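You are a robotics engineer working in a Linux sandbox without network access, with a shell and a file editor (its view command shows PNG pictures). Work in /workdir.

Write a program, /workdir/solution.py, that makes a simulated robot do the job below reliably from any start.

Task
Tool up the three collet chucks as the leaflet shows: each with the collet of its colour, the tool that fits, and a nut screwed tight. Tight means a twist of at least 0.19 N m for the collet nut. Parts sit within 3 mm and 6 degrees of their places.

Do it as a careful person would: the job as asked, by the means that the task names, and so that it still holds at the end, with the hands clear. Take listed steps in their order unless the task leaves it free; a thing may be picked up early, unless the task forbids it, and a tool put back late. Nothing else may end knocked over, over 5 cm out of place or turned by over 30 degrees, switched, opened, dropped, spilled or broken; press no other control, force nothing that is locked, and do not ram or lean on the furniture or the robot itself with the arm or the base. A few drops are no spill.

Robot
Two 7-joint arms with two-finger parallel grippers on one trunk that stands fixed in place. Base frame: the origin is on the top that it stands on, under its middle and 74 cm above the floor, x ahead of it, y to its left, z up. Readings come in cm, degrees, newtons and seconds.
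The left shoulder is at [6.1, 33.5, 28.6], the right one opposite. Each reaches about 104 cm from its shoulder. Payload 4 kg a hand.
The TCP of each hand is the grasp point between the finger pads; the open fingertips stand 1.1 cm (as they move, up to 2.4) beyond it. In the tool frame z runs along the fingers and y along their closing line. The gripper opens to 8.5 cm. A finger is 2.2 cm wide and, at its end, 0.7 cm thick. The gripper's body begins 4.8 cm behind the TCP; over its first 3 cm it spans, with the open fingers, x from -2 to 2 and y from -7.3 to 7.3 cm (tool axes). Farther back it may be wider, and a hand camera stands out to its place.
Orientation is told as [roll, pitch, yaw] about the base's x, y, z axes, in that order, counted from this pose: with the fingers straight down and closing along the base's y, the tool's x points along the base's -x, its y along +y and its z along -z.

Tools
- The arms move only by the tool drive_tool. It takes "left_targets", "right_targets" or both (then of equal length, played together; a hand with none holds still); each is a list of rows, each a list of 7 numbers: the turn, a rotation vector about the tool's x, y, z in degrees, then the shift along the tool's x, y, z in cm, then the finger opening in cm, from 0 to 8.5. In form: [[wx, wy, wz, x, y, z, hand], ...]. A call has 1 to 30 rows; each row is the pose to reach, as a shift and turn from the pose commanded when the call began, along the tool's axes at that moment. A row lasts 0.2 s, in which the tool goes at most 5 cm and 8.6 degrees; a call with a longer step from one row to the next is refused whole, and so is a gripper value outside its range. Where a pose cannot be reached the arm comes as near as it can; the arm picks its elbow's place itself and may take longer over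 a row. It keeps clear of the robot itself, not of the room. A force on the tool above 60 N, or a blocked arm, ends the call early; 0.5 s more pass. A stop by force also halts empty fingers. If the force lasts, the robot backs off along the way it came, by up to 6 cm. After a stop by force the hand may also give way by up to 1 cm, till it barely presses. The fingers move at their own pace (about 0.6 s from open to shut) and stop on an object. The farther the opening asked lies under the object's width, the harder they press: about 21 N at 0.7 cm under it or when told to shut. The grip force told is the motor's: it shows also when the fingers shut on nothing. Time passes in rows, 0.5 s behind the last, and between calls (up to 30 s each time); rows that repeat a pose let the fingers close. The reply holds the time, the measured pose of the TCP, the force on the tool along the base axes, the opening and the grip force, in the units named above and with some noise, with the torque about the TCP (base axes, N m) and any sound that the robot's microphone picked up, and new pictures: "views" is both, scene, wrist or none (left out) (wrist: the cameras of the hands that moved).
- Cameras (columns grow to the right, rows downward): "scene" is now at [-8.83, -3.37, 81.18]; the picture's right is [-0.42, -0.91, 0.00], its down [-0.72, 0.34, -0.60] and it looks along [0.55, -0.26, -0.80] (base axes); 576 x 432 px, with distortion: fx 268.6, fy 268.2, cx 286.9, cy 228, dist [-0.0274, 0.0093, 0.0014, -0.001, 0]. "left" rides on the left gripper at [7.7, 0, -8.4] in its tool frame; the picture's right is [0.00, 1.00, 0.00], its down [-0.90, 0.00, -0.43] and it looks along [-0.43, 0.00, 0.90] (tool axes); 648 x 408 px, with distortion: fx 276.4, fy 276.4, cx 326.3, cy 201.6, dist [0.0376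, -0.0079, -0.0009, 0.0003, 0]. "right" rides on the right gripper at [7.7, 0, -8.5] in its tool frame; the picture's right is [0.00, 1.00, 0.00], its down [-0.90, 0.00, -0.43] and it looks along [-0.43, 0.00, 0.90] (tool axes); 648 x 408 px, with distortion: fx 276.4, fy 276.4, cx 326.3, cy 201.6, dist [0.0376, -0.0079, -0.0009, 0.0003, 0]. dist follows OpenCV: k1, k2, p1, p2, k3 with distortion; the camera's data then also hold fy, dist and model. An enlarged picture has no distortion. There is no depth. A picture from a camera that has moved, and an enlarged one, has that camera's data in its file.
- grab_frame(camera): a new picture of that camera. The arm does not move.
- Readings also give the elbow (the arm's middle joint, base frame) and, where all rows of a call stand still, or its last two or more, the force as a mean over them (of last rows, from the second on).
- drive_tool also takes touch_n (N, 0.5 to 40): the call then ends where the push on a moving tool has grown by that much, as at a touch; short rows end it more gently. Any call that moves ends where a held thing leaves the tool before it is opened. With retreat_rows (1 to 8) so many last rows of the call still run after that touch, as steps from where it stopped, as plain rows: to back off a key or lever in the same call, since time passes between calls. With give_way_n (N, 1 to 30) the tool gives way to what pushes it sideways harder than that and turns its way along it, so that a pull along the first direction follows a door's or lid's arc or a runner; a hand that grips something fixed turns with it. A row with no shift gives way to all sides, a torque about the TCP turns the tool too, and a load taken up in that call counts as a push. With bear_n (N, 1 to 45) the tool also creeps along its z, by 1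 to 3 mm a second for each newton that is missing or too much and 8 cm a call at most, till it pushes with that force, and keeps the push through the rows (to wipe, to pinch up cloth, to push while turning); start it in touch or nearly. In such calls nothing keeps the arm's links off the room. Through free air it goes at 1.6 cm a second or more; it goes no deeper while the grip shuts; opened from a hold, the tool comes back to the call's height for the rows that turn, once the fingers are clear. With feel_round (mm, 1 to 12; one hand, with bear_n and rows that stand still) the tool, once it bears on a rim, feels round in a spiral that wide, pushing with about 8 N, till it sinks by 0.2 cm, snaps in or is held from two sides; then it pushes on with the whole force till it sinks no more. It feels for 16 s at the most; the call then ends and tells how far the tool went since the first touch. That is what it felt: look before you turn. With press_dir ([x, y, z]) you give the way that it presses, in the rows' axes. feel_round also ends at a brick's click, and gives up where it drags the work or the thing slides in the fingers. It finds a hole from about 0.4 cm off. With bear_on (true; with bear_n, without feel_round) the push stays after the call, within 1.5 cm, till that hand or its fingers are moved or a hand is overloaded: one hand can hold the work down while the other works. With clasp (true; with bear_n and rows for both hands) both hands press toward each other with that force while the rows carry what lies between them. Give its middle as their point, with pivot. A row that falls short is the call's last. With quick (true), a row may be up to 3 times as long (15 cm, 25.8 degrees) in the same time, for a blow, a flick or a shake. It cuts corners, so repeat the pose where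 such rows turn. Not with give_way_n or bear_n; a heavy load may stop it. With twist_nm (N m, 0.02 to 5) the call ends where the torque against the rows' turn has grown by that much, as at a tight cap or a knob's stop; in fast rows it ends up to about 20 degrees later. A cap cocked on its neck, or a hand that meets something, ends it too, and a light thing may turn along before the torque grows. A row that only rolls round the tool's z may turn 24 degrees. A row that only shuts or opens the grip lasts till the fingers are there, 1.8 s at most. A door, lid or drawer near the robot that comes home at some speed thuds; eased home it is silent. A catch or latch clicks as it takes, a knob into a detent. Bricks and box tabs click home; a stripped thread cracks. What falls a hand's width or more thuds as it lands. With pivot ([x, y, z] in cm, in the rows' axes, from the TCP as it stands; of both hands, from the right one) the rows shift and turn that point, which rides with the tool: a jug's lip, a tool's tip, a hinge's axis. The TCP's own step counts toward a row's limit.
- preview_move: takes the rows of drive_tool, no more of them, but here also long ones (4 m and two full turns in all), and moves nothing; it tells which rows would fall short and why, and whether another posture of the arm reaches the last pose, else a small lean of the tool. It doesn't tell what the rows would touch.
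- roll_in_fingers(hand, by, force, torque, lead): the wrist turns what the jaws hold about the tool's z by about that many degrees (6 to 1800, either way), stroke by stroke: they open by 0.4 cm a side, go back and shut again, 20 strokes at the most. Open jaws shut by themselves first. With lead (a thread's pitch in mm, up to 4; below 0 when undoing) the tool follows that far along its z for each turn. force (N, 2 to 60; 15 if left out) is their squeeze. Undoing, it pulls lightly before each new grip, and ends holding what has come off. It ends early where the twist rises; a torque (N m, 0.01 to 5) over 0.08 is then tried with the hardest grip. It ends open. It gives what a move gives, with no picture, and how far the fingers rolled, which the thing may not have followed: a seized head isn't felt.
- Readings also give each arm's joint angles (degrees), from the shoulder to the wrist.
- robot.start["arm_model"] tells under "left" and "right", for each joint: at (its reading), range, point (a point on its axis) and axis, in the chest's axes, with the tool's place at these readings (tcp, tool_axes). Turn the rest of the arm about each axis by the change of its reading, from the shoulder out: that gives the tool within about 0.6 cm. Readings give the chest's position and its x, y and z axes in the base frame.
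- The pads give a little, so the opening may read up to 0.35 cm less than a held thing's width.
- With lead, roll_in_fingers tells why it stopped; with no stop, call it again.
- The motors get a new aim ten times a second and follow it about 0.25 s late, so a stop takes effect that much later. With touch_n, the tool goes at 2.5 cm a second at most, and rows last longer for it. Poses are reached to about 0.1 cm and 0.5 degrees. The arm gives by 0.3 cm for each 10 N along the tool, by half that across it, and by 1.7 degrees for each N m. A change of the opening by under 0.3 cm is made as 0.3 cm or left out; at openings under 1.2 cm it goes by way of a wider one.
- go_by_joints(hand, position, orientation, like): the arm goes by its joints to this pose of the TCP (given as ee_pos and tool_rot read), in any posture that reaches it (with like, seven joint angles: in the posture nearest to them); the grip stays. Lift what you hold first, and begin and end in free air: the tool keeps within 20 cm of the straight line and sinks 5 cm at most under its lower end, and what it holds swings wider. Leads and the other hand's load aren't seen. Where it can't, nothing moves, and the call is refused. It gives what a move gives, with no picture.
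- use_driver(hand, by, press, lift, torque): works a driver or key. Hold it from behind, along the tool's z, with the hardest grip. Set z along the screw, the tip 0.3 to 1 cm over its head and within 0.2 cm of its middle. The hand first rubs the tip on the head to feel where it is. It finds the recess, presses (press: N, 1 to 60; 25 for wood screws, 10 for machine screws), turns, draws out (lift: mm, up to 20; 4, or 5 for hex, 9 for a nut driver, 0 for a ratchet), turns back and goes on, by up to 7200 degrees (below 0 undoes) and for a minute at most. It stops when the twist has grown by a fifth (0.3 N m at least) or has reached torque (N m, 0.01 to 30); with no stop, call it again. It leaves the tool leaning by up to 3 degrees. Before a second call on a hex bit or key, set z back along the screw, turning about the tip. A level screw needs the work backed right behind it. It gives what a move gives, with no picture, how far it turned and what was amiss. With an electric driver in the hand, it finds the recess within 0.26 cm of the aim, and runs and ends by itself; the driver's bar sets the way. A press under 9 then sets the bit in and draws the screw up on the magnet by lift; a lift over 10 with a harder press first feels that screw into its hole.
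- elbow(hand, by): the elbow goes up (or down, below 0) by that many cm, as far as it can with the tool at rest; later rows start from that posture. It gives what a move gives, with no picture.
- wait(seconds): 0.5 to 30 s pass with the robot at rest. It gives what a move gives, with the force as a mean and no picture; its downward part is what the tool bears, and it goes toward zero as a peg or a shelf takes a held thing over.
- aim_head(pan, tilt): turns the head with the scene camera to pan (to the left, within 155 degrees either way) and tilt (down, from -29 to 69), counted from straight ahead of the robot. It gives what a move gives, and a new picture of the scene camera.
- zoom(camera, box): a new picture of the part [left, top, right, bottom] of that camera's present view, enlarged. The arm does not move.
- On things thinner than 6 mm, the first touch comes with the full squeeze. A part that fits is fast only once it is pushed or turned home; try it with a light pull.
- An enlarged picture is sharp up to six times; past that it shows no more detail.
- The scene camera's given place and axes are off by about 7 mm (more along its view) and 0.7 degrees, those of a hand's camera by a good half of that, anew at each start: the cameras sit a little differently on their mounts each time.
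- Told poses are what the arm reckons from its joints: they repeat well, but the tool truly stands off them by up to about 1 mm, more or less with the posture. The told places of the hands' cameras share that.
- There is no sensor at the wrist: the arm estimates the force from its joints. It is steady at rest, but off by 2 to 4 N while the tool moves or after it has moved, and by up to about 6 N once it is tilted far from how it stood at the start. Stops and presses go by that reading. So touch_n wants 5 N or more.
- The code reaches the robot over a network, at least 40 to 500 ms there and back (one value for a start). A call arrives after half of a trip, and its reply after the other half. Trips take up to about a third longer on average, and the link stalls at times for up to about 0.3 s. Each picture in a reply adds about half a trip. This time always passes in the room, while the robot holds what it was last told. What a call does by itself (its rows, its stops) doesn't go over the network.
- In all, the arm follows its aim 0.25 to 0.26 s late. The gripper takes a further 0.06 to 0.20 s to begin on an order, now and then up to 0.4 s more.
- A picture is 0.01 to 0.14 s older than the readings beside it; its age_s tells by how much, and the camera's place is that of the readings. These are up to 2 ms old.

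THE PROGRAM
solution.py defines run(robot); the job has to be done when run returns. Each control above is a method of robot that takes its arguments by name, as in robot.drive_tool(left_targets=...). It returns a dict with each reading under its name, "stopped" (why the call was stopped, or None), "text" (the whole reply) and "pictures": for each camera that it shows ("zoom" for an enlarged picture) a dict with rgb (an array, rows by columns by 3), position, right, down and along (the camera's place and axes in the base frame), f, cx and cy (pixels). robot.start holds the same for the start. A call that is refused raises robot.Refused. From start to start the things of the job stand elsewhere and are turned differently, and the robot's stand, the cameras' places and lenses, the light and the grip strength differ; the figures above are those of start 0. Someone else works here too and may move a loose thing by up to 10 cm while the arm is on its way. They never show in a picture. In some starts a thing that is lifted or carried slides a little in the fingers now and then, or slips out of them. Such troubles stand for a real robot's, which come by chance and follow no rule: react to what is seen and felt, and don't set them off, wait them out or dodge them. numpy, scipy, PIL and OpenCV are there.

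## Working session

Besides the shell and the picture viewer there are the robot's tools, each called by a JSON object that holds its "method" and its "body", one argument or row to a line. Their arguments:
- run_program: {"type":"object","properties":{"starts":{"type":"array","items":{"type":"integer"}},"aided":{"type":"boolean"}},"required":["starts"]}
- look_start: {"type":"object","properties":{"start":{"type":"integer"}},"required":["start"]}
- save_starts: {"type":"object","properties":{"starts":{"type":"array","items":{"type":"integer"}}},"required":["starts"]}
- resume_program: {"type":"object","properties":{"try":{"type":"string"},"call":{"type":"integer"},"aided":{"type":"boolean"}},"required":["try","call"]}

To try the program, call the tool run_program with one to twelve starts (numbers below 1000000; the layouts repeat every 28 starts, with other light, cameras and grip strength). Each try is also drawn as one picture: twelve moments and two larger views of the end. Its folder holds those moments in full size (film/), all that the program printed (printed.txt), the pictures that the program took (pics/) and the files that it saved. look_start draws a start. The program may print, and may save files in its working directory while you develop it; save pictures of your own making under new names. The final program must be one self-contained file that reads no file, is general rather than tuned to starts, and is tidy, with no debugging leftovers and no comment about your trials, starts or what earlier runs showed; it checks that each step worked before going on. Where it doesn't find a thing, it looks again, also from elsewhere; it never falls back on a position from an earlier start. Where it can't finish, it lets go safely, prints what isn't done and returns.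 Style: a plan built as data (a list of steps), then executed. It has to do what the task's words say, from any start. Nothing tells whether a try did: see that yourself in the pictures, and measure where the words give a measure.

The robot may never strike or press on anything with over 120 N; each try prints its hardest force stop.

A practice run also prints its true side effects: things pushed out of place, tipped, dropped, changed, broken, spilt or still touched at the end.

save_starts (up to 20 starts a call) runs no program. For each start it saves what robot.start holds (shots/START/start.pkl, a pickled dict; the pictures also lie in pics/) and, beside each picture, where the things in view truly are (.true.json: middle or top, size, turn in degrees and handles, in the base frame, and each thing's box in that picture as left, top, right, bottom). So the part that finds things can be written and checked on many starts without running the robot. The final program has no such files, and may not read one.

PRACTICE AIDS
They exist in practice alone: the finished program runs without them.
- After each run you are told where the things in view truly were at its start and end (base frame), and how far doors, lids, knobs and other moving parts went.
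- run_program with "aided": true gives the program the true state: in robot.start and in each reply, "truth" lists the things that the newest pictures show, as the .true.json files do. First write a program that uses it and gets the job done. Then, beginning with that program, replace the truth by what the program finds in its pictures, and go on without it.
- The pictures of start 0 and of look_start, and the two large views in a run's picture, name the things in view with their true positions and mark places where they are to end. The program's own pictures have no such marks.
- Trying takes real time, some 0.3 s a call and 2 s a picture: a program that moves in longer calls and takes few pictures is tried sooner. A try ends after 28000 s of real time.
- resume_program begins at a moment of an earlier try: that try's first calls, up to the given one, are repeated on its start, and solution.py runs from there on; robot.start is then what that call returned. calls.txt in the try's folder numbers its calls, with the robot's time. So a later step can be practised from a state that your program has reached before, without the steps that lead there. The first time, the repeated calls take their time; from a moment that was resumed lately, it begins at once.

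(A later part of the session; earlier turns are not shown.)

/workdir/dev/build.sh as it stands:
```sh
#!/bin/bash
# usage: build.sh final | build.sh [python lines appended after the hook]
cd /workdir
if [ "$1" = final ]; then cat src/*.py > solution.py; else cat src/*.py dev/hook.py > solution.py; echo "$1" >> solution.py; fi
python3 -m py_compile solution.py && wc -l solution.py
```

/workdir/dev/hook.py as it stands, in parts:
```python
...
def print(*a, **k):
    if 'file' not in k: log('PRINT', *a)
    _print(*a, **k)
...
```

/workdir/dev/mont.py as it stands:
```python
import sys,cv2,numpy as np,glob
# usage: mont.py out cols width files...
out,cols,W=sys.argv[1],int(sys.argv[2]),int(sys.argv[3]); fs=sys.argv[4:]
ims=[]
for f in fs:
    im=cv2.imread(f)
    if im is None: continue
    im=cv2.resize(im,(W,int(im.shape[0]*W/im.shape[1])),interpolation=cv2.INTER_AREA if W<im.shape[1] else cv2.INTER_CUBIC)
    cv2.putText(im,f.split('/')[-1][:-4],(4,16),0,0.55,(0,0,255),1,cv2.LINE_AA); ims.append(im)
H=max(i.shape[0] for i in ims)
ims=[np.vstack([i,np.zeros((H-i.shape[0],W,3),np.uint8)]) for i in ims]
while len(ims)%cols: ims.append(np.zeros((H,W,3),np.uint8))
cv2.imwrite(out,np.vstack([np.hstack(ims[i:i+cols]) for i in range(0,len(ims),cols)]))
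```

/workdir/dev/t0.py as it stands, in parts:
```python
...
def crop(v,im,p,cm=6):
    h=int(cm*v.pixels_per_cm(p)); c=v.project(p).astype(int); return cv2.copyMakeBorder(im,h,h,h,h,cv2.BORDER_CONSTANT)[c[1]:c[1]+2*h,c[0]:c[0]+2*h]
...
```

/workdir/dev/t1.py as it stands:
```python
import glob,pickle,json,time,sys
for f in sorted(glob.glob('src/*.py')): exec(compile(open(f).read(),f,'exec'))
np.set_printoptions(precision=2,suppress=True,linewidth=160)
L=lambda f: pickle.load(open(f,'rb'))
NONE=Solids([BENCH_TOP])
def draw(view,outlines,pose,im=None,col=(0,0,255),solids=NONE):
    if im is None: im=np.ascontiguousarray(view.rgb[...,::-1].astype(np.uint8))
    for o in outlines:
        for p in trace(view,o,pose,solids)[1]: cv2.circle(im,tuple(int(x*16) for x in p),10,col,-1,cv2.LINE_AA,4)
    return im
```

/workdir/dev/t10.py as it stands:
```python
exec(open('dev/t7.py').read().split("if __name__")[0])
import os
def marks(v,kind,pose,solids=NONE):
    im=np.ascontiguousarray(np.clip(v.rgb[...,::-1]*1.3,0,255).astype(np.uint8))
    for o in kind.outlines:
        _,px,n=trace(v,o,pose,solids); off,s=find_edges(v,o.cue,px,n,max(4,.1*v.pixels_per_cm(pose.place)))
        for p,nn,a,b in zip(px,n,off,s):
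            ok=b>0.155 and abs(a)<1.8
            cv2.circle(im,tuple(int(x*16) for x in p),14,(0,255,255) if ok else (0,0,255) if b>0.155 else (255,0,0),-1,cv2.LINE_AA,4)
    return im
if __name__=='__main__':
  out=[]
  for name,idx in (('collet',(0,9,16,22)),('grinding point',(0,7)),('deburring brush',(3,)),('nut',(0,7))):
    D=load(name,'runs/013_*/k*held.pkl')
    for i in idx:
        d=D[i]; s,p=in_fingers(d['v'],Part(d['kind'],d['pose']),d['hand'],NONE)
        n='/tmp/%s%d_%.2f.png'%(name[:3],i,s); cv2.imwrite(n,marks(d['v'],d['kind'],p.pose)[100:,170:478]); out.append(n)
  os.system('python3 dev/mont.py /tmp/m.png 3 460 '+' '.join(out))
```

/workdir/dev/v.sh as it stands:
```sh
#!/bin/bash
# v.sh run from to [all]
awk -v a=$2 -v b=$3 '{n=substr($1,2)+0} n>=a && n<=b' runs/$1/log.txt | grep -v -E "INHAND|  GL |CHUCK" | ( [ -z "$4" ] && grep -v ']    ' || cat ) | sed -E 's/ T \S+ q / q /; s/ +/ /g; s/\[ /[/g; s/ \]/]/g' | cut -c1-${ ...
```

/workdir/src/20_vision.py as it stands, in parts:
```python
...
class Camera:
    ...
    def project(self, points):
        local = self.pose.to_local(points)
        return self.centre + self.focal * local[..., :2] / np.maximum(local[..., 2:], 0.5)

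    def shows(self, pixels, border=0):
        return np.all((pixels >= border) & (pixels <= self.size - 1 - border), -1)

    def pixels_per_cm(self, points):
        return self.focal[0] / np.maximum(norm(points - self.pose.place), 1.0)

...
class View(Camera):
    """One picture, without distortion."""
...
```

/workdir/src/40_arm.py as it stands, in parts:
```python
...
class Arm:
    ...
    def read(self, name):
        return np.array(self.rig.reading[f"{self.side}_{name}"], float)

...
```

```bash
cd /workdir; dev/build.sh "
def _f(j):
    arm=next(a for a in j.arms if a.held); c=j.chuck('green'); k=arm.held.kind; j.insert(arm,c); c.parts.append(Part(k,Pose(c.at(k.rest)))); j.examine(arm,c,k.rest)
RESUME('016_start17/c157',_f); FIRST=99"
```

```text
1926 solution.py
```

{"method": "resume_program", "body": {
  "try": "016_start17",
  "call": 156,
  "aided": true
}}

```text
start 17: the program ran to its end; ended at 298 s after 22 calls; force stops 0; side effects: none; picture: runs/017_start17/film.png
truly, at the start (base frame, cm): yellow collet middle [19.2, -20.0, 1.7], turned 9.0 degrees; grinding point middle [30.0, -7.0, 3.9], turned 0.0 degrees; green collet middle [26.6, 5.1, 1.7], turned -135.0 degrees; deburring brush middle [35.5, -7.0, 3.9], turned 0.0 degrees; red collet middle [46.8, -0.3, 1.7], turned 100.0 degrees; edge finder middle [24.5, -7.0, 3.9], turned 0.0 degrees; collet nut middle [62.5, 5.4, 1.0], turned 12.0 degrees; collet nut middle [91.1, -7.6, 1.0], turned 18.0 degrees; collet nut middle [74.8, -19.7, 1.0], turned -38.0 degrees; leaflet middle [61.5, 24.4, 13.3], turned 12.0 degrees
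truly, at the end (base frame, cm): yellow collet middle [48.5, -10.0, 8.9], turned 48.0 degrees; grinding point middle [48.5, -10.0, 10.1], turned -15.0 degrees; green collet middle [58.0, -10.0, 8.9], turned 174.0 degrees; deburring brush middle [58.0, -10.0, 10.1], turned -115.0 degrees; red collet middle [67.5, -10.1, 8.9], turned 39.0 degrees; edge finder middle [24.5, -7.0, 3.9], turned 0.0 degrees; collet nut middle [62.5, 5.4, 1.0], turned 12.0 degrees; collet nut middle [91.1, -7.6, 1.0], turned 18.0 degrees; collet nut middle [74.8, -19.7, 1.0], turned -38.0 degrees; leaflet middle [61.5, 24.4, 13.3], turned 12.0 degrees
All three chucks are tooled up.
```

```bash
cd /workdir; W=190 dev/v.sh 017_start17 0 199 all | sed -E 's/ q \[[^]]*\]//' | grep -v STEP; grep CHUCK runs/017_start17/log.txt | head; ls runs/017_start17/*.jpg
```

```text
[1 274s] go_by r [58.04, -12.04, 18.86] [-0.7, -77.6, 90.7] w 1.47 F [-2.4, -2.5, 3.8] 
[1 274s] AT cost 4.2 cpu 0.0
[3 274s] HELD deburring brush [58.1 -10.07 16.54] sl0.7 ERR [0.1 0.03 0.04] tilt 1 in hand [5.25 -0.05 3.13] [-0.98 -0. -0.2] sure 0.77
[4 278s] drive r [57.98, -11.94, 16.99] [-0.6, -77.6, 90.7] w 1.47 F [-2.0, -4.0, 3.2] 
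[6 278s] HELD deburring brush [57.96 -9.95 14.73] sl1.0 ERR [-0.04 0.05 0.03] tilt 1 in hand [5.18 0.03 3.12] [-0.98 -0. -0.2] sure 0.82
[7 280s] drive r [58.09, -11.95, 16.96] [-0.6, -77.6, 90.6] w 1.47 F [-2.9, -4.6, 3.3] 
[9 280s] HELD deburring brush [58.09 -9.95 14.73] sl1.0 ERR [-0.01 0.05 0.13] tilt 1 in hand [5.16 0.01 3.11] [-0.98 -0. -0.2] sure 0.80
[10 282s] drive r [58.0, -11.94, 16.85] [-0.6, -77.6, 90.7] w 1.47 F [-1.8, -4.3, 3.1] 
[12 282s] HELD deburring brush [58.01 -9.96 14.62] sl1.1 ERR [0.01 0.04 0.12] tilt 1 in hand [5.16 0. 3.1] [-0.98 -0. -0.2] sure 0.81
[13 284s] drive r [58.02, -11.82, 16.93] [-0.7, -77.6, 90.7] w 1.47 F [-1.1, -4.2, 4.0] 
[15 284s] HELD deburring brush [58.03 -9.83 14.71] sl1.1 ERR [0.03 0.07 0.11] tilt 1 in hand [5.15 0. 3.1] [-0.98 -0. -0.2] sure 0.83
[16 286s] drive r [57.99, -11.94, 16.93] [-0.6, -77.6, 90.6] w 1.47 F [-0.6, -4.1, 4.5] 
[18 286s] HELD deburring brush [58.03 -9.92 14.68] sl1.1 ERR [0.03 0.08 0.08] tilt 1 in hand [5.17 -0.02 3.13] [-0.98 -0. -0.2] sure 0.82
[19 294s] drive r [58.08, -11.91, 12.43] [-0.7, -77.6, 90.7] w 1.47 F [-1.8, -3.8, 6.4] 
[20 295s] drive r [58.04, -11.93, 12.35] [-0.7, -77.6, 90.7] w 3.08 F [-2.4, -4.1, 4.6] 
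[21 298s] drive r [58.08, -11.91, 17.36] [-0.8, -77.6, 90.8] w 3.08 F [-2.2, -3.2, 4.4] 
[22 298s] INSPECT right green deburring brush [58.09 -9.97 10.15] sl0.1 ERR [0.09 0.03 0.05] tilt 0 sure 0.94
[22 298s] PRINT All three chucks are tooled up.
[22 298s] END cpu 5
[2 274s] CHUCK right green [57.99 -9.75  6.77]
[3 274s] CHUCK scene green [ 58.02 -10.     6.77]
[5 278s] CHUCK right green None
[6 278s] CHUCK scene green [ 58.02 -10.     6.77]
[8 280s] CHUCK right green [ 58.   -10.31   6.77]
[9 280s] CHUCK scene green [ 58.02 -10.     6.77]
[11 282s] CHUCK right green [ 58.01 -10.24   6.77]
[12 282s] CHUCK scene green [ 58.02 -10.     6.77]
[14 284s] CHUCK right green [ 58.   -10.32   6.77]
[15 284s] CHUCK scene green [ 58.01 -10.     6.77]
runs/017_start17/o003_held.jpg
runs/017_start17/o006_held.jpg
runs/017_start17/o009_held.jpg
runs/017_start17/o012_held.jpg
runs/017_start17/o015_held.jpg
runs/017_start17/o018_held.jpg
runs/017_start17/o022_insp.jpg
```

```bash
cd /workdir; W=190 dev/v.sh 016_start21 286 324 | head -20; python3 dev/mont.py /tmp/m.png 2 640 runs/016_start21/o303_look.jpg runs/016_start21/o306_look.jpg runs/016_start21/o310_grip.jpg runs/017_start17/o012_held.jpg; ls runs/016_start21/o3[01]*
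```

```text
[293 504s] SCAN scene ['nut [79.16 -0.2 1.] sl0.0 ERR [-0.04 0.1 0.] tilt 0', 'edge finder [24.51 -7.03 3.9] sl0.0 ERR [0.01 -0.03 0.] tilt 0'] missing ['grinding point', 'deburring brush'] 
[293 504s] SURVEY [('nut', [69.5, -20.2, 1.0], 0), ('nut', [78.3, -22.3, 1.0], 0), ('nut', [79.2, -0.2, 1.0], 0), ('edge finder', [24.5, -7.0, 3.9], 0)] missing ['grinding point', 'deburring
[295 521s] AT cost 0.5 cpu 0.0
[298 521s] SCAN left ['grinding point [27.83 -5.83 2.37] sl82.8 ERR [-0.07 -0.03 -0.03] tilt 82', 'deburring brush [38.67 -5.49 0.68] sl86.5 ERR [-0.23 0.21 -1.32] tilt 112'] missing [] cpu 
[298 521s] PLAN deburring brush [38.67 -5.49 0.68] sl86.5 ERR [-0.23 0.21 -1.32] tilt 112 right cost 4.6 tilt 0 cpu 1.0
[302 536s] AT cost 4.6 cpu 0.1
[303 536s] LOOK True deburring brush [38.8 -5.75 0.71] sl87.0 ERR [-0.1 -0.05 -1.29] tilt 112 sure 0.73
[303 536s] PLAN deburring brush [38.8 -5.75 0.71] sl87.0 ERR [-0.1 -0.05 -1.29] tilt 112 right cost 4.9 tilt 7 cpu 1.1
[305 549s] AT cost 4.9 cpu 0.0
[306 549s] LOOK True deburring brush [38.49 -5.77 0.71] sl86.8 ERR [-0.41 -0.07 -1.29] tilt 112 sure 0.80
[311 561s] GRIP True deburring brush [38.49 -5.77 0.71] sl86.8 ERR [-0.41 -0.07 -1.29] tilt 112 sure 0.61 [-5.16 0. 2.89]
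[312 564s] REFUSED go_by_joints was refused: it found no way there; nothing moved {'hand': 'right', 'position': array([58., -12., 30.]), 'orientation': array([0., 80., -90.]), 'like': array(
[315 577s] AT cost 5.1 cpu 0.1
[316 577s] HELD deburring brush [58. -9.88 16.75] sl0.1 ERR [-0. 1.32 -0.65] tilt 26 in hand [-5.03 0.03 2.91] [0.99 -0. -0.17] sure 0.59
[318 580s] HELD deburring brush [58. -9.98 14.71] sl0.2 ERR [0. 1.32 -0.69] tilt 26 in hand [-4.97 0.03 2.9] [0.99 -0. -0.17] sure 0.59
[322 592s] INSPECT right green None sure 0.00
[324 597s] INSPECT scene green None sure 0.00
[324 597s] PRINT put the deburring brush into the green chuck: the deburring brush is not seated in the green chuck
runs/016_start21/o303_look.jpg
runs/016_start21/o306_look.jpg
runs/016_start21/o311_grip.jpg
runs/016_start21/o316_held.jpg
runs/016_start21/o318_held.jpg[ WARN:0@0.040] global loadsave.cpp:275 findDecoder imread_('runs/016_start21/o310_grip.jpg'): can't open/read file: check file path/integrity
```

View /tmp/m.png

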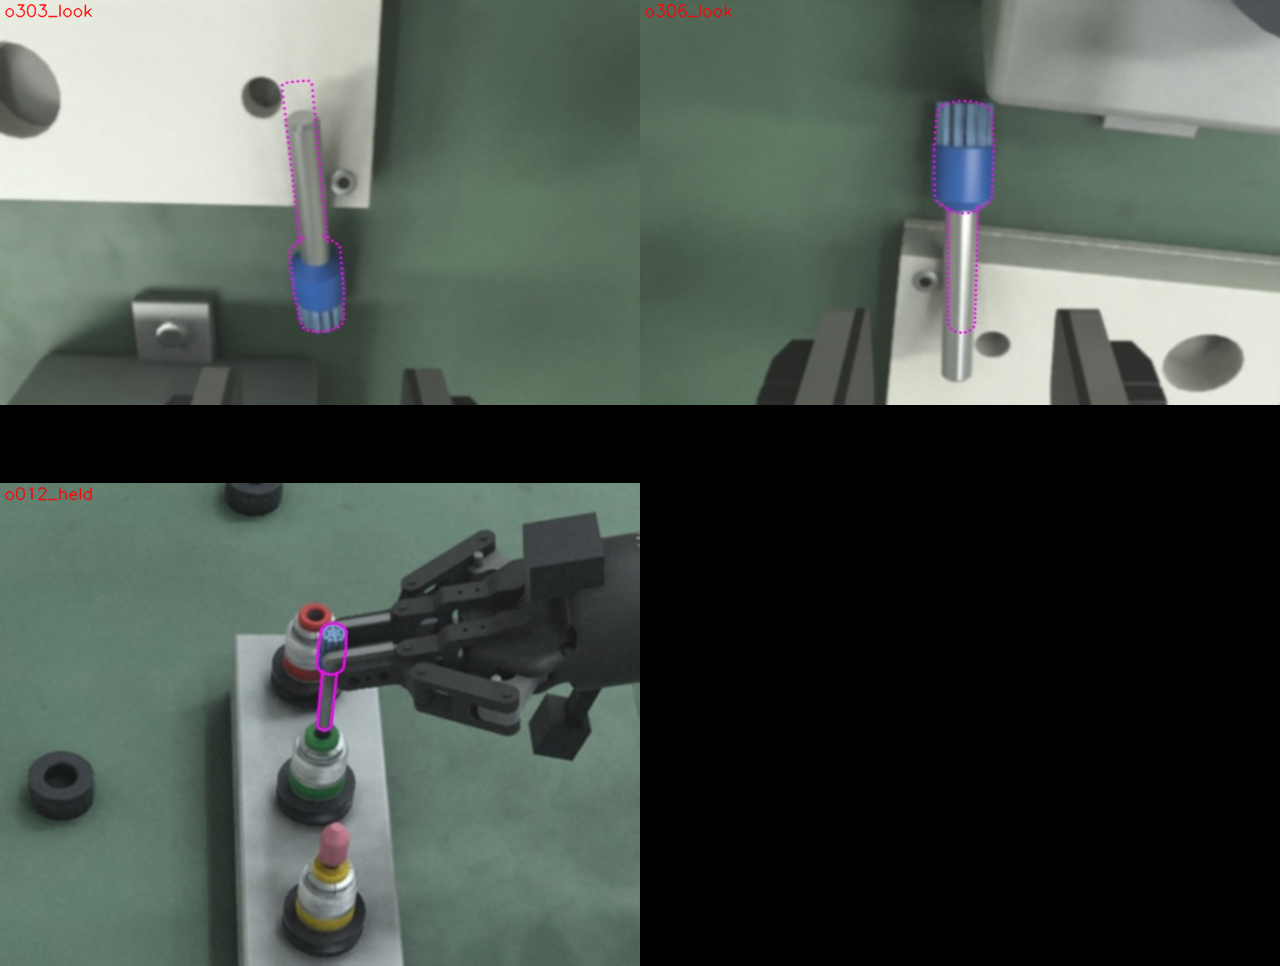

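```bash
cd /workdir; cat dev/find.py; for s in 16 18; do grep -E "FORCED DROP red|STEP (7|8) " runs/016_start$s/log.txt; done; python3 - <<'EOF'
exec(open('dev/t0.py').read())
import glob
for s in (16,18):
    fs=sorted(glob.glob(f'runs/016_start{s}/c*_scan.pkl'))
    seen=None
    for f in fs:
        d=L(f); t=[t for t in d['truth'] if t['name']=='red collet']
        if t and t[0]['tilt']>150: print(f[5:], d['args'][0][1], t[0]['centre'], len(d['args'][1][1]), end=' | ')
    print()
EOF
```

```text
exec(open('dev/t0.py').read())
# find.py run lo hi x y z : crops of the pictures numbered lo..hi that show the point
run,lo,hi=sys.argv[1],int(sys.argv[2]),int(sys.argv[3]); p=np.array(sys.argv[4:7],float); out=[]
for f in sorted(glob.glob(f'runs/{run}/pics/*.png')):
    n=int(os.path.basename(f).split('_')[0])
    if not lo<=n<=hi: continue
    d=pic(f); v=Camera(d,told_pose(d),np.zeros(6)); c=v.project(p)
    if not v.shows(c,10): continue
    h=int(7*v.pixels_per_cm(p)); c=c.astype(int); im=cv2.copyMakeBorder(d['rgb'][...,::-1],h,h,h,h,cv2.BORDER_CONSTANT)[c[1]:c[1]+2*h,c[0]:c[0]+2*h]
    o=f'/tmp/{run[4:]}_{n}_{v.pixels_per_cm(p):.0f}.png'; cv2.imwrite(o,im); out.append(o)
print(' '.join(out))
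[125 225s] STEP 7 put the red collet into the red chuck
[132 241s] FORCED DROP red collet
[494 1104s] STEP 8 put the grinding point into the yellow chuck
[100 143s] STEP 7 put the red collet into the red chuck
[119 184s] FORCED DROP red collet
[455 821s] STEP 8 put the grinding point into the yellow chuck
016_start16/c1002_scan.pkl left [20.7, -26.1, 1.7] 1 | 016_start16/c1005_scan.pkl right [20.7, -26.1, 1.7] 1 | 016_start16/c1010_scan.pkl right [20.7, -26.1, 1.7] 1 | 016_start16/c1013_scan.pkl right [20.7, -26.1, 1.7] 1 | 016_start16/c1017_scan.pkl right [20.7, -26.1, 1.7] 1 | 016_start16/c1023_scan.pkl right [20.7, -26.1, 1.7] 1 | 016_start16/c1028_scan.pkl left [20.7, -26.1, 1.7] 1 | 016_start16/c1031_scan.pkl right [20.7, -26.1, 1.7] 1 | 016_start16/c1042_scan.pkl scene [20.7, -26.1, 1.7] 6 | 016_start16/c1049_scan.pkl right [20.7, -26.1, 1.7] 1 | 016_start16/c1061_scan.pkl scene [20.7, -26.1, 1.7] 6 | 016_start16/c1065_scan.pkl right [20.7, -26.1, 1.7] 1 | 016_start16/c1069_scan.pkl right [20.7, -26.1, 1.7] 1 | 016_start16/c146_scan.pkl scene [20.7, -26.1, 1.7] 6 | 016_start16/c149_scan.pkl right [20.7, -26.1, 1.7] 1 | 016_start16/c151_scan.pkl right [20.7, -26.1, 1.7] 1 | 016_start16/c153_scan.pkl right [20.7, -26.1, 1.7] 1 | 016_start16/c155_scan.pkl right [20.7, -26.1, 1.7] 1 | 016_start16/c157_scan.pkl right [20.7, -26.1, 1.7] 1 | 016_start16/c161_scan.pkl left [20.7, -26.1, 1.7] 1 | 016_start16/c164_scan.pkl right [20.7, -26.1, 1.7] 1 | 016_start16/c166_scan.pkl right [20.7, -26.1, 1.7] 1 | 016_start16/c171_scan.pkl right [20.7, -26.1, 1.7] 1 | 016_start16/c173_scan.pkl right [20.7, -26.1, 1.7] 1 | 016_start16/c176_scan.pkl right [20.7, -26.1, 1.7] 1 | 016_start16/c182_scan.pkl right [20.7, -26.1, 1.7] 1 | 016_start16/c195_scan.pkl scene [20.7, -26.1, 1.7] 6 |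 016_start16/c197_scan.pkl right [20.7, -26.1, 1.7] 1 | 016_start16/c199_scan.pkl right [20.7, -26.1, 1.7] 1 | 016_start16/c201_scan.pkl right [20.7, -26.1, 1.7] 1 | 016_start16/c203_scan.pkl right [20.7, -26.1, 1.7] 1 | 016_start16/c205_scan.pkl right [20.7, -26.1, 1.7] 1 | 016_start16/c207_scan.pkl right [20.7, -26.1, 1.7] 1 | 016_start16/c210_scan.pkl left [20.7, -26.1, 1.7] 1 | 016_start16/c213_scan.pkl right [20.7, -26.1, 1.7] 1 | 016_start16/c217_scan.pkl right [20.7, -26.1, 1.7] 1 | 016_start16/c220_scan.pkl right [20.7, -26.1, 1.7] 1 | 016_start16/c226_scan.pkl right [20.7, -26.1, 1.7] 1 | 016_start16/c230_scan.pkl right [20.7, -26.1, 1.7] 1 | 016_start16/c240_scan.pkl scene [20.7, -26.1, 1.7] 6 | 016_start16/c242_scan.pkl right [20.7, -26.1, 1.7] 1 | 016_start16/c244_scan.pkl right [20.7, -26.1, 1.7] 1 | 016_start16/c246_scan.pkl right [20.7, -26.1, 1.7] 1 | 016_start16/c249_scan.pkl left [20.7, -26.1, 1.7] 1 | 016_start16/c251_scan.pkl left [20.7, -26.1, 1.7] 1 | 016_start16/c254_scan.pkl right [20.7, -26.1, 1.7] 1 | 016_start16/c259_scan.pkl right [20.7, -26.1, 1.7] 1 | 016_start16/c261_scan.pkl right [20.7, -26.1, 1.7] 1 | 016_start16/c263_scan.pkl right [20.7, -26.1, 1.7] 1 | 016_start16/c267_scan.pkl right [20.7, -26.1, 1.7] 1 | 016_start16/c272_scan.pkl right [20.7, -26.1, 1.7] 1 | 016_start16/c282_scan.pkl scene [20.7, -26.1, 1.7] 6 | 016_start16/c284_scan.pkl right [20.7, -26.1, 1.7] 1 | 016_start16/c286_scan.pkl right [20.7, -26.1, 1.7] 1 | 016_start16/c288_scan.pkl right [20.7, -26.1, 1.7] 1 | 016_start16/c291_scan.pkl left [20.7, -26.1, 1.7] 1 | 016_start16/c293_scan.pkl left [20.7, -26.1, 1.7] 1 | 016_start16/c296_scan.pkl right [20.7, -26.1, 1.7] 1 | 016_start16/c301_scan.pkl right [20.7, -26.1, 1.7] 1 | 016_start16/c303_scan.pkl right [20.7, -26.1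, 1.7] 1 | 016_start16/c305_scan.pkl right [20.7, -26.1, 1.7] 1 | 016_start16/c309_scan.pkl right [20.7, -26.1, 1.7] 1 | 016_start16/c314_scan.pkl right [20.7, -26.1, 1.7] 1 | 016_start16/c324_scan.pkl scene [20.7, -26.1, 1.7] 6 | 016_start16/c326_scan.pkl right [20.7, -26.1, 1.7] 1 | 016_start16/c328_scan.pkl right [20.7, -26.1, 1.7] 1 | 016_start16/c330_scan.pkl right [20.7, -26.1, 1.7] 1 | 016_start16/c332_scan.pkl right [20.7, -26.1, 1.7] 1 | 016_start16/c334_scan.pkl right [20.7, -26.1, 1.7] 1 | 016_start16/c336_scan.pkl right [20.7, -26.1, 1.7] 1 | 016_start16/c339_scan.pkl left [20.7, -26.1, 1.7] 1 | 016_start16/c342_scan.pkl right [20.7, -26.1, 1.7] 1 | 016_start16/c346_scan.pkl right [20.7, -26.1, 1.7] 1 | 016_start16/c350_scan.pkl right [20.7, -26.1, 1.7] 1 | 016_start16/c353_scan.pkl right [20.7, -26.1, 1.7] 1 | 016_start16/c357_scan.pkl left [20.7, -26.1, 1.7] 1 | 016_start16/c367_scan.pkl scene [20.7, -26.1, 1.7] 6 | 016_start16/c369_scan.pkl right [20.7, -26.1, 1.7] 1 | 016_start16/c371_scan.pkl right [20.7, -26.1, 1.7] 1 | 016_start16/c373_scan.pkl right [20.7, -26.1, 1.7] 1 | 016_start16/c375_scan.pkl right [20.7, -26.1, 1.7] 1 | 016_start16/c378_scan.pkl left [20.7, -26.1, 1.7] 1 | 016_start16/c380_scan.pkl left [20.7, -26.1, 1.7] 1 | 016_start16/c383_scan.pkl right [20.7, -26.1, 1.7] 1 | 016_start16/c388_scan.pkl right [20.7, -26.1, 1.7] 1 | 016_start16/c391_scan.pkl right [20.7, -26.1, 1.7] 1 | 016_start16/c394_scan.pkl right [20.7, -26.1, 1.7] 1 | 016_start16/c399_scan.pkl right [20.7, -26.1, 1.7] 1 | 016_start16/c404_scan.pkl right [20.7, -26.1, 1.7] 1 | 016_start16/c415_scan.pkl scene [20.7, -26.1, 1.7] 6 | 016_start16/c418_scan.pkl right [20.7, -26.1, 1.7] 1 | 016_start16/c420_scan.pkl right [20.7, -26.1, 1.7] 1 | 016_start16/c426_scan.pkl right [20.7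, -26.1, 1.7] 1 | 016_start16/c431_scan.pkl left [20.7, -26.1, 1.7] 1 | 016_start16/c434_scan.pkl right [20.7, -26.1, 1.7] 1 | 016_start16/c437_scan.pkl left [20.7, -26.1, 1.7] 1 | 016_start16/c440_scan.pkl right [20.7, -26.1, 1.7] 1 | 016_start16/c443_scan.pkl right [20.7, -26.1, 1.7] 1 | 016_start16/c445_scan.pkl right [20.7, -26.1, 1.7] 1 | 016_start16/c447_scan.pkl right [20.7, -26.1, 1.7] 1 | 016_start16/c450_scan.pkl left [20.7, -26.1, 1.7] 1 | 016_start16/c453_scan.pkl left [20.7, -26.1, 1.7] 1 | 016_start16/c463_scan.pkl scene [20.7, -26.1, 1.7] 6 | 016_start16/c466_scan.pkl right [20.7, -26.1, 1.7] 1 | 016_start16/c468_scan.pkl right [20.7, -26.1, 1.7] 1 | 016_start16/c471_scan.pkl right [20.7, -26.1, 1.7] 1 | 016_start16/c473_scan.pkl right [20.7, -26.1, 1.7] 1 | 016_start16/c476_scan.pkl left [20.7, -26.1, 1.7] 1 | 016_start16/c479_scan.pkl right [20.7, -26.1, 1.7] 1 | 016_start16/c481_scan.pkl right [20.7, -26.1, 1.7] 1 | 016_start16/c483_scan.pkl right [20.7, -26.1, 1.7] 1 | 016_start16/c488_scan.pkl left [20.7, -26.1, 1.7] 1 | 016_start16/c491_scan.pkl left [20.7, -26.1, 1.7] 1 | 016_start16/c494_scan.pkl left [20.7, -26.1, 1.7] 1 | 016_start16/c516_scan.pkl scene [20.7, -26.1, 1.7] 6 | 016_start16/c527_scan.pkl scene [20.7, -26.1, 1.7] 6 | 016_start16/c531_scan.pkl left [20.7, -26.1, 1.7] 1 | 016_start16/c535_scan.pkl left [20.7, -26.1, 1.7] 1 | 016_start16/c540_scan.pkl left [20.7, -26.1, 1.7] 1 | 016_start16/c565_scan.pkl scene [20.7, -26.1, 1.7] 6 | 016_start16/c573_scan.pkl right [20.7, -26.1, 1.7] 1 | 016_start16/c585_scan.pkl scene [20.7, -26.1, 1.7] 6 | 016_start16/c589_scan.pkl right [20.7, -26.1, 1.7] 1 | 016_start16/c593_scan.pkl right [20.7, -26.1, 1.7] 1 | 016_start16/c596_scan.pkl right [20.7, -26.1, 1.7] 1 | 016_start16/c604_scan.pkl left [20.7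, -26.1, 1.7] 1 | 016_start16/c606_scan.pkl left [20.7, -26.1, 1.7] 1 | 016_start16/c610_scan.pkl right [20.7, -26.1, 1.7] 1 | 016_start16/c616_scan.pkl right [20.7, -26.1, 1.7] 1 | 016_start16/c620_scan.pkl left [20.7, -26.1, 1.7] 1 | 016_start16/c624_scan.pkl right [20.7, -26.1, 1.7] 1 | 016_start16/c632_scan.pkl right [20.7, -26.1, 1.7] 1 | 016_start16/c638_scan.pkl right [20.7, -26.1, 1.7] 1 | 016_start16/c649_scan.pkl scene [20.7, -26.1, 1.7] 6 | 016_start16/c658_scan.pkl right [20.7, -26.1, 1.7] 1 | 016_start16/c670_scan.pkl scene [20.7, -26.1, 1.7] 6 | 016_start16/c674_scan.pkl right [20.7, -26.1, 1.7] 1 | 016_start16/c678_scan.pkl right [20.7, -26.1, 1.7] 1 | 016_start16/c680_scan.pkl right [20.7, -26.1, 1.7] 1 | 016_start16/c686_scan.pkl left [20.7, -26.1, 1.7] 1 | 016_start16/c689_scan.pkl left [20.7, -26.1, 1.7] 1 | 016_start16/c694_scan.pkl right [20.7, -26.1, 1.7] 1 | 016_start16/c702_scan.pkl right [20.7, -26.1, 1.7] 1 | 016_start16/c707_scan.pkl right [20.7, -26.1, 1.7] 1 | 016_start16/c711_scan.pkl left [20.7, -26.1, 1.7] 1 | 016_start16/c713_scan.pkl left [20.7, -26.1, 1.7] 1 | 016_start16/c717_scan.pkl right [20.7, -26.1, 1.7] 1 | 016_start16/c722_scan.pkl right [20.7, -26.1, 1.7] 1 | 016_start16/c732_scan.pkl scene [20.7, -26.1, 1.7] 6 | 016_start16/c741_scan.pkl right [20.7, -26.1, 1.7] 1 | 016_start16/c753_scan.pkl scene [20.7, -26.1, 1.7] 6 | 016_start16/c757_scan.pkl right [20.7, -26.1, 1.7] 1 | 016_start16/c761_scan.pkl right [20.7, -26.1, 1.7] 1 | 016_start16/c764_scan.pkl right [20.7, -26.1, 1.7] 1 | 016_start16/c770_scan.pkl left [20.7, -26.1, 1.7] 1 | 016_start16/c772_scan.pkl left [20.7, -26.1, 1.7] 1 | 016_start16/c776_scan.pkl right [20.7, -26.1, 1.7] 1 | 016_start16/c781_scan.pkl right [20.7, -26.1, 1.7] 1 | 016_start16/c785_scan.pkl right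 [20.7, -26.1, 1.7] 1 | 016_start16/c789_scan.pkl right [20.7, -26.1, 1.7] 1 | 016_start16/c794_scan.pkl right [20.7, -26.1, 1.7] 1 | 016_start16/c800_scan.pkl left [20.7, -26.1, 1.7] 1 | 016_start16/c812_scan.pkl scene [20.7, -26.1, 1.7] 6 | 016_start16/c820_scan.pkl right [20.7, -26.1, 1.7] 1 | 016_start16/c832_scan.pkl scene [20.7, -26.1, 1.7] 6 | 016_start16/c836_scan.pkl right [20.7, -26.1, 1.7] 1 | 016_start16/c840_scan.pkl right [20.7, -26.1, 1.7] 1 | 016_start16/c843_scan.pkl right [20.7, -26.1, 1.7] 1 | 016_start16/c845_scan.pkl right [20.7, -26.1, 1.7] 1 | 016_start16/c849_scan.pkl right [20.7, -26.1, 1.7] 1 | 016_start16/c852_scan.pkl left [20.7, -26.1, 1.7] 1 | 016_start16/c855_scan.pkl right [20.7, -26.1, 1.7] 1 | 016_start16/c858_scan.pkl left [20.7, -26.1, 1.7] 1 | 016_start16/c864_scan.pkl right [20.7, -26.1, 1.7] 1 | 016_start16/c867_scan.pkl left [20.7, -26.1, 1.7] 1 | 016_start16/c871_scan.pkl right [20.7, -26.1, 1.7] 1 | 016_start16/c875_scan.pkl left [20.7, -26.1, 1.7] 1 | 016_start16/c880_scan.pkl right [20.7, -26.1, 1.7] 1 | 016_start16/c891_scan.pkl scene [20.7, -26.1, 1.7] 6 | 016_start16/c901_scan.pkl scene [20.7, -26.1, 1.7] 6 | 016_start16/c910_scan.pkl right [20.7, -26.1, 1.7] 1 | 016_start16/c922_scan.pkl scene [20.7, -26.1, 1.7] 6 | 016_start16/c926_scan.pkl right [20.7, -26.1, 1.7] 1 | 016_start16/c930_scan.pkl right [20.7, -26.1, 1.7] 1 | 016_start16/c933_scan.pkl right [20.7, -26.1, 1.7] 1 | 016_start16/c935_scan.pkl right [20.7, -26.1, 1.7] 1 | 016_start16/c939_scan.pkl right [20.7, -26.1, 1.7] 1 | 016_start16/c941_scan.pkl right [20.7, -26.1, 1.7] 1 | 016_start16/c944_scan.pkl right [20.7, -26.1, 1.7] 1 | 016_start16/c947_scan.pkl left [20.7, -26.1, 1.7] 1 | 016_start16/c952_scan.pkl right [20.7, -26.1, 1.7] 1 | 016_start16/c955_scan.pkl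 left [20.7, -26.1, 1.7] 1 | 016_start16/c959_scan.pkl right [20.7, -26.1, 1.7] 1 | 016_start16/c963_scan.pkl right [20.7, -26.1, 1.7] 1 | 016_start16/c967_scan.pkl left [20.7, -26.1, 1.7] 1 | 016_start16/c978_scan.pkl scene [20.7, -26.1, 1.7] 6 | 016_start16/c988_scan.pkl scene [20.7, -26.1, 1.7] 6 | 016_start16/c993_scan.pkl right [20.7, -26.1, 1.7] 1 | 016_start16/c996_scan.pkl left [20.7, -26.1, 1.7] 1 | 016_start16/c998_scan.pkl left [20.7, -26.1, 1.7] 1 | 
016_start18/c136_scan.pkl scene [25.2, -27.5, 1.7] 9 | 016_start18/c138_scan.pkl right [25.2, -27.5, 1.7] 1 | 016_start18/c140_scan.pkl right [25.2, -27.5, 1.7] 1 | 016_start18/c143_scan.pkl right [25.2, -27.5, 1.7] 1 | 016_start18/c145_scan.pkl right [25.2, -27.5, 1.7] 1 | 016_start18/c149_scan.pkl left [25.2, -27.5, 1.7] 1 | 016_start18/c151_scan.pkl left [25.2, -27.5, 1.7] 1 | 016_start18/c154_scan.pkl right [25.2, -27.5, 1.7] 1 | 016_start18/c156_scan.pkl right [25.2, -27.5, 1.7] 1 | 016_start18/c158_scan.pkl right [25.2, -27.5, 1.7] 1 | 016_start18/c161_scan.pkl right [25.2, -27.5, 1.7] 1 | 016_start18/c166_scan.pkl right [25.2, -27.5, 1.7] 1 | 016_start18/c181_scan.pkl scene [25.2, -27.5, 1.7] 9 | 016_start18/c183_scan.pkl right [25.2, -27.5, 1.7] 1 | 016_start18/c185_scan.pkl right [25.2, -27.5, 1.7] 1 | 016_start18/c188_scan.pkl right [25.2, -27.5, 1.7] 1 | 016_start18/c190_scan.pkl right [25.2, -27.5, 1.7] 1 | 016_start18/c193_scan.pkl left [25.2, -27.5, 1.7] 1 | 016_start18/c195_scan.pkl left [25.2, -27.5, 1.7] 1 | 016_start18/c198_scan.pkl right [25.2, -27.5, 1.7] 1 | 016_start18/c200_scan.pkl right [25.2, -27.5, 1.7] 1 | 016_start18/c202_scan.pkl right [25.2, -27.5, 1.7] 1 | 016_start18/c205_scan.pkl right [25.2, -27.5, 1.7] 1 | 016_start18/c209_scan.pkl right [25.2, -27.5, 1.7] 1 | 016_start18/c224_scan.pkl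 scene [25.2, -27.5, 1.7] 9 | 016_start18/c226_scan.pkl right [25.2, -27.5, 1.7] 1 | 016_start18/c228_scan.pkl right [25.2, -27.5, 1.7] 1 | 016_start18/c230_scan.pkl right [25.2, -27.5, 1.7] 1 | 016_start18/c233_scan.pkl right [25.2, -27.5, 1.7] 1 | 016_start18/c235_scan.pkl right [25.2, -27.5, 1.7] 1 | 016_start18/c238_scan.pkl left [25.2, -27.5, 1.7] 1 | 016_start18/c240_scan.pkl left [25.2, -27.5, 1.7] 1 | 016_start18/c243_scan.pkl left [25.2, -27.5, 1.7] 1 | 016_start18/c246_scan.pkl right [25.2, -27.5, 1.7] 1 | 016_start18/c248_scan.pkl right [25.2, -27.5, 1.7] 1 | 016_start18/c251_scan.pkl right [25.2, -27.5, 1.7] 1 | 016_start18/c265_scan.pkl scene [25.2, -27.5, 1.7] 9 | 016_start18/c267_scan.pkl right [25.2, -27.5, 1.7] 1 | 016_start18/c271_scan.pkl left [25.2, -27.5, 1.7] 1 | 016_start18/c275_scan.pkl right [25.2, -27.5, 1.7] 1 | 016_start18/c278_scan.pkl right [25.2, -27.5, 1.7] 1 | 016_start18/c280_scan.pkl right [25.2, -27.5, 1.7] 1 | 016_start18/c282_scan.pkl right [25.2, -27.5, 1.7] 1 | 016_start18/c285_scan.pkl left [25.2, -27.5, 1.7] 1 | 016_start18/c287_scan.pkl left [25.2, -27.5, 1.7] 1 | 016_start18/c291_scan.pkl right [25.2, -27.5, 1.7] 1 | 016_start18/c295_scan.pkl left [25.2, -27.5, 1.7] 1 | 016_start18/c308_scan.pkl scene [25.2, -27.5, 1.7] 9 | 016_start18/c310_scan.pkl left [25.2, -27.5, 1.7] 1 | 016_start18/c313_scan.pkl right [25.2, -27.5, 1.7] 1 | 016_start18/c315_scan.pkl right [25.2, -27.5, 1.7] 1 | 016_start18/c317_scan.pkl right [25.2, -27.5, 1.7] 1 | 016_start18/c319_scan.pkl right [25.2, -27.5, 1.7] 1 | 016_start18/c322_scan.pkl left [25.2, -27.5, 1.7] 1 | 016_start18/c324_scan.pkl left [25.2, -27.5, 1.7] 1 | 016_start18/c326_scan.pkl left [25.2, -27.5, 1.7] 1 | 016_start18/c329_scan.pkl right [25.2, -27.5, 1.7] 1 | 016_start18/c331_scan.pkl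 right [25.2, -27.5, 1.7] 1 | 016_start18/c335_scan.pkl left [25.2, -27.5, 1.7] 1 | 016_start18/c348_scan.pkl scene [25.2, -27.5, 1.7] 9 | 016_start18/c350_scan.pkl left [25.2, -27.5, 1.7] 1 | 016_start18/c353_scan.pkl right [25.2, -27.5, 1.7] 1 | 016_start18/c356_scan.pkl right [25.2, -27.5, 1.7] 1 | 016_start18/c358_scan.pkl right [25.2, -27.5, 1.7] 1 | 016_start18/c360_scan.pkl right [25.2, -27.5, 1.7] 1 | 016_start18/c363_scan.pkl left [25.2, -27.5, 1.7] 1 | 016_start18/c365_scan.pkl left [25.2, -27.5, 1.7] 1 | 016_start18/c367_scan.pkl left [25.2, -27.5, 1.7] 1 | 016_start18/c370_scan.pkl right [25.2, -27.5, 1.7] 1 | 016_start18/c372_scan.pkl right [25.2, -27.5, 1.7] 1 | 016_start18/c376_scan.pkl left [25.2, -27.5, 1.7] 1 | 016_start18/c389_scan.pkl scene [25.2, -27.5, 1.7] 9 | 016_start18/c391_scan.pkl left [25.2, -27.5, 1.7] 1 | 016_start18/c394_scan.pkl right [25.2, -27.5, 1.7] 1 | 016_start18/c396_scan.pkl right [25.2, -27.5, 1.7] 1 | 016_start18/c398_scan.pkl right [25.2, -27.5, 1.7] 1 | 016_start18/c400_scan.pkl right [25.2, -27.5, 1.7] 1 | 016_start18/c403_scan.pkl left [25.2, -27.5, 1.7] 1 | 016_start18/c405_scan.pkl left [25.2, -27.5, 1.7] 1 | 016_start18/c407_scan.pkl left [25.2, -27.5, 1.7] 1 | 016_start18/c410_scan.pkl right [25.2, -27.5, 1.7] 1 | 016_start18/c413_scan.pkl right [25.2, -27.5, 1.7] 1 | 016_start18/c427_scan.pkl scene [25.2, -27.5, 1.7] 9 | 016_start18/c429_scan.pkl right [25.2, -27.5, 1.7] 1 | 016_start18/c431_scan.pkl right [25.2, -27.5, 1.7] 1 | 016_start18/c434_scan.pkl right [25.2, -27.5, 1.7] 1 | 016_start18/c436_scan.pkl right [25.2, -27.5, 1.7] 1 | 016_start18/c439_scan.pkl right [25.2, -27.5, 1.7] 1 | 016_start18/c441_scan.pkl right [25.2, -27.5, 1.7] 1 | 016_start18/c443_scan.pkl right [25.2, -27.5, 1.7] 1 | 016_start18/c445_scan.pkl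 right [25.2, -27.5, 1.7] 1 | 016_start18/c449_scan.pkl left [25.2, -27.5, 1.7] 1 | 016_start18/c452_scan.pkl right [25.2, -27.5, 1.7] 1 | 016_start18/c455_scan.pkl right [25.2, -27.5, 1.7] 1 | 016_start18/c480_scan.pkl scene [25.2, -27.5, 1.7] 9 | 
```

```bash
cd /workdir; a=$(python3 dev/find.py 016_start16 136 156 20.7 -26.1 1.7); b=$(python3 dev/find.py 016_start18 126 146 25.2 -27.5 1.7); python3 dev/mont.py /tmp/m.png 5 250 $(echo $a | cut -d' ' -f1-5) $(echo $b | cut -d' ' -f1-5)
```

```text
(no output)
```

View /tmp/m.png

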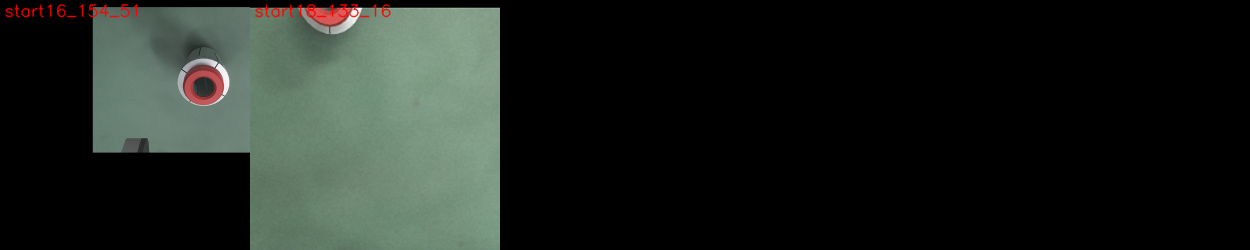

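```bash
cd /workdir; cat > dev/cc.py <<'EOF'
exec(open('dev/t0.py').read())
# cc.py run/cNNN ... -- x y z : crops of the views of scan cases that show the point
i=sys.argv.index('--'); p=np.array(sys.argv[i+1:i+4],float); out=[]
for c in sys.argv[1:i]:
    d=L(glob.glob('runs/'+c+'_*.pkl')[0]); cam=d['args'][0][1]
    for k,raw in enumerate(d['args'][1][1]):
        v=View(raw,d['state']['errs'][cam])
        if v.shows(v.project(p),10):
            o='/tmp/%s_%d_%.0f.png'%(c[4:].replace('/','_'),k,v.pixels_per_cm(p)); cv2.imwrite(o,crop(v,v.rgb[...,::-1].astype(np.uint8),p,5)); out.append(o); break
print(' '.join(out))
EOF
a=$(python3 dev/cc.py 016_start16/c{146,149,151,153,155,161} -- 20.7 -26.1 1.7); b=$(python3 dev/cc.py 016_start18/c{136,138,140,143,145,149} -- 25.2 -27.5 1.7); python3 dev/mont.py /tmp/m.png 5 250 $a $b
```

```text
(no output)
```

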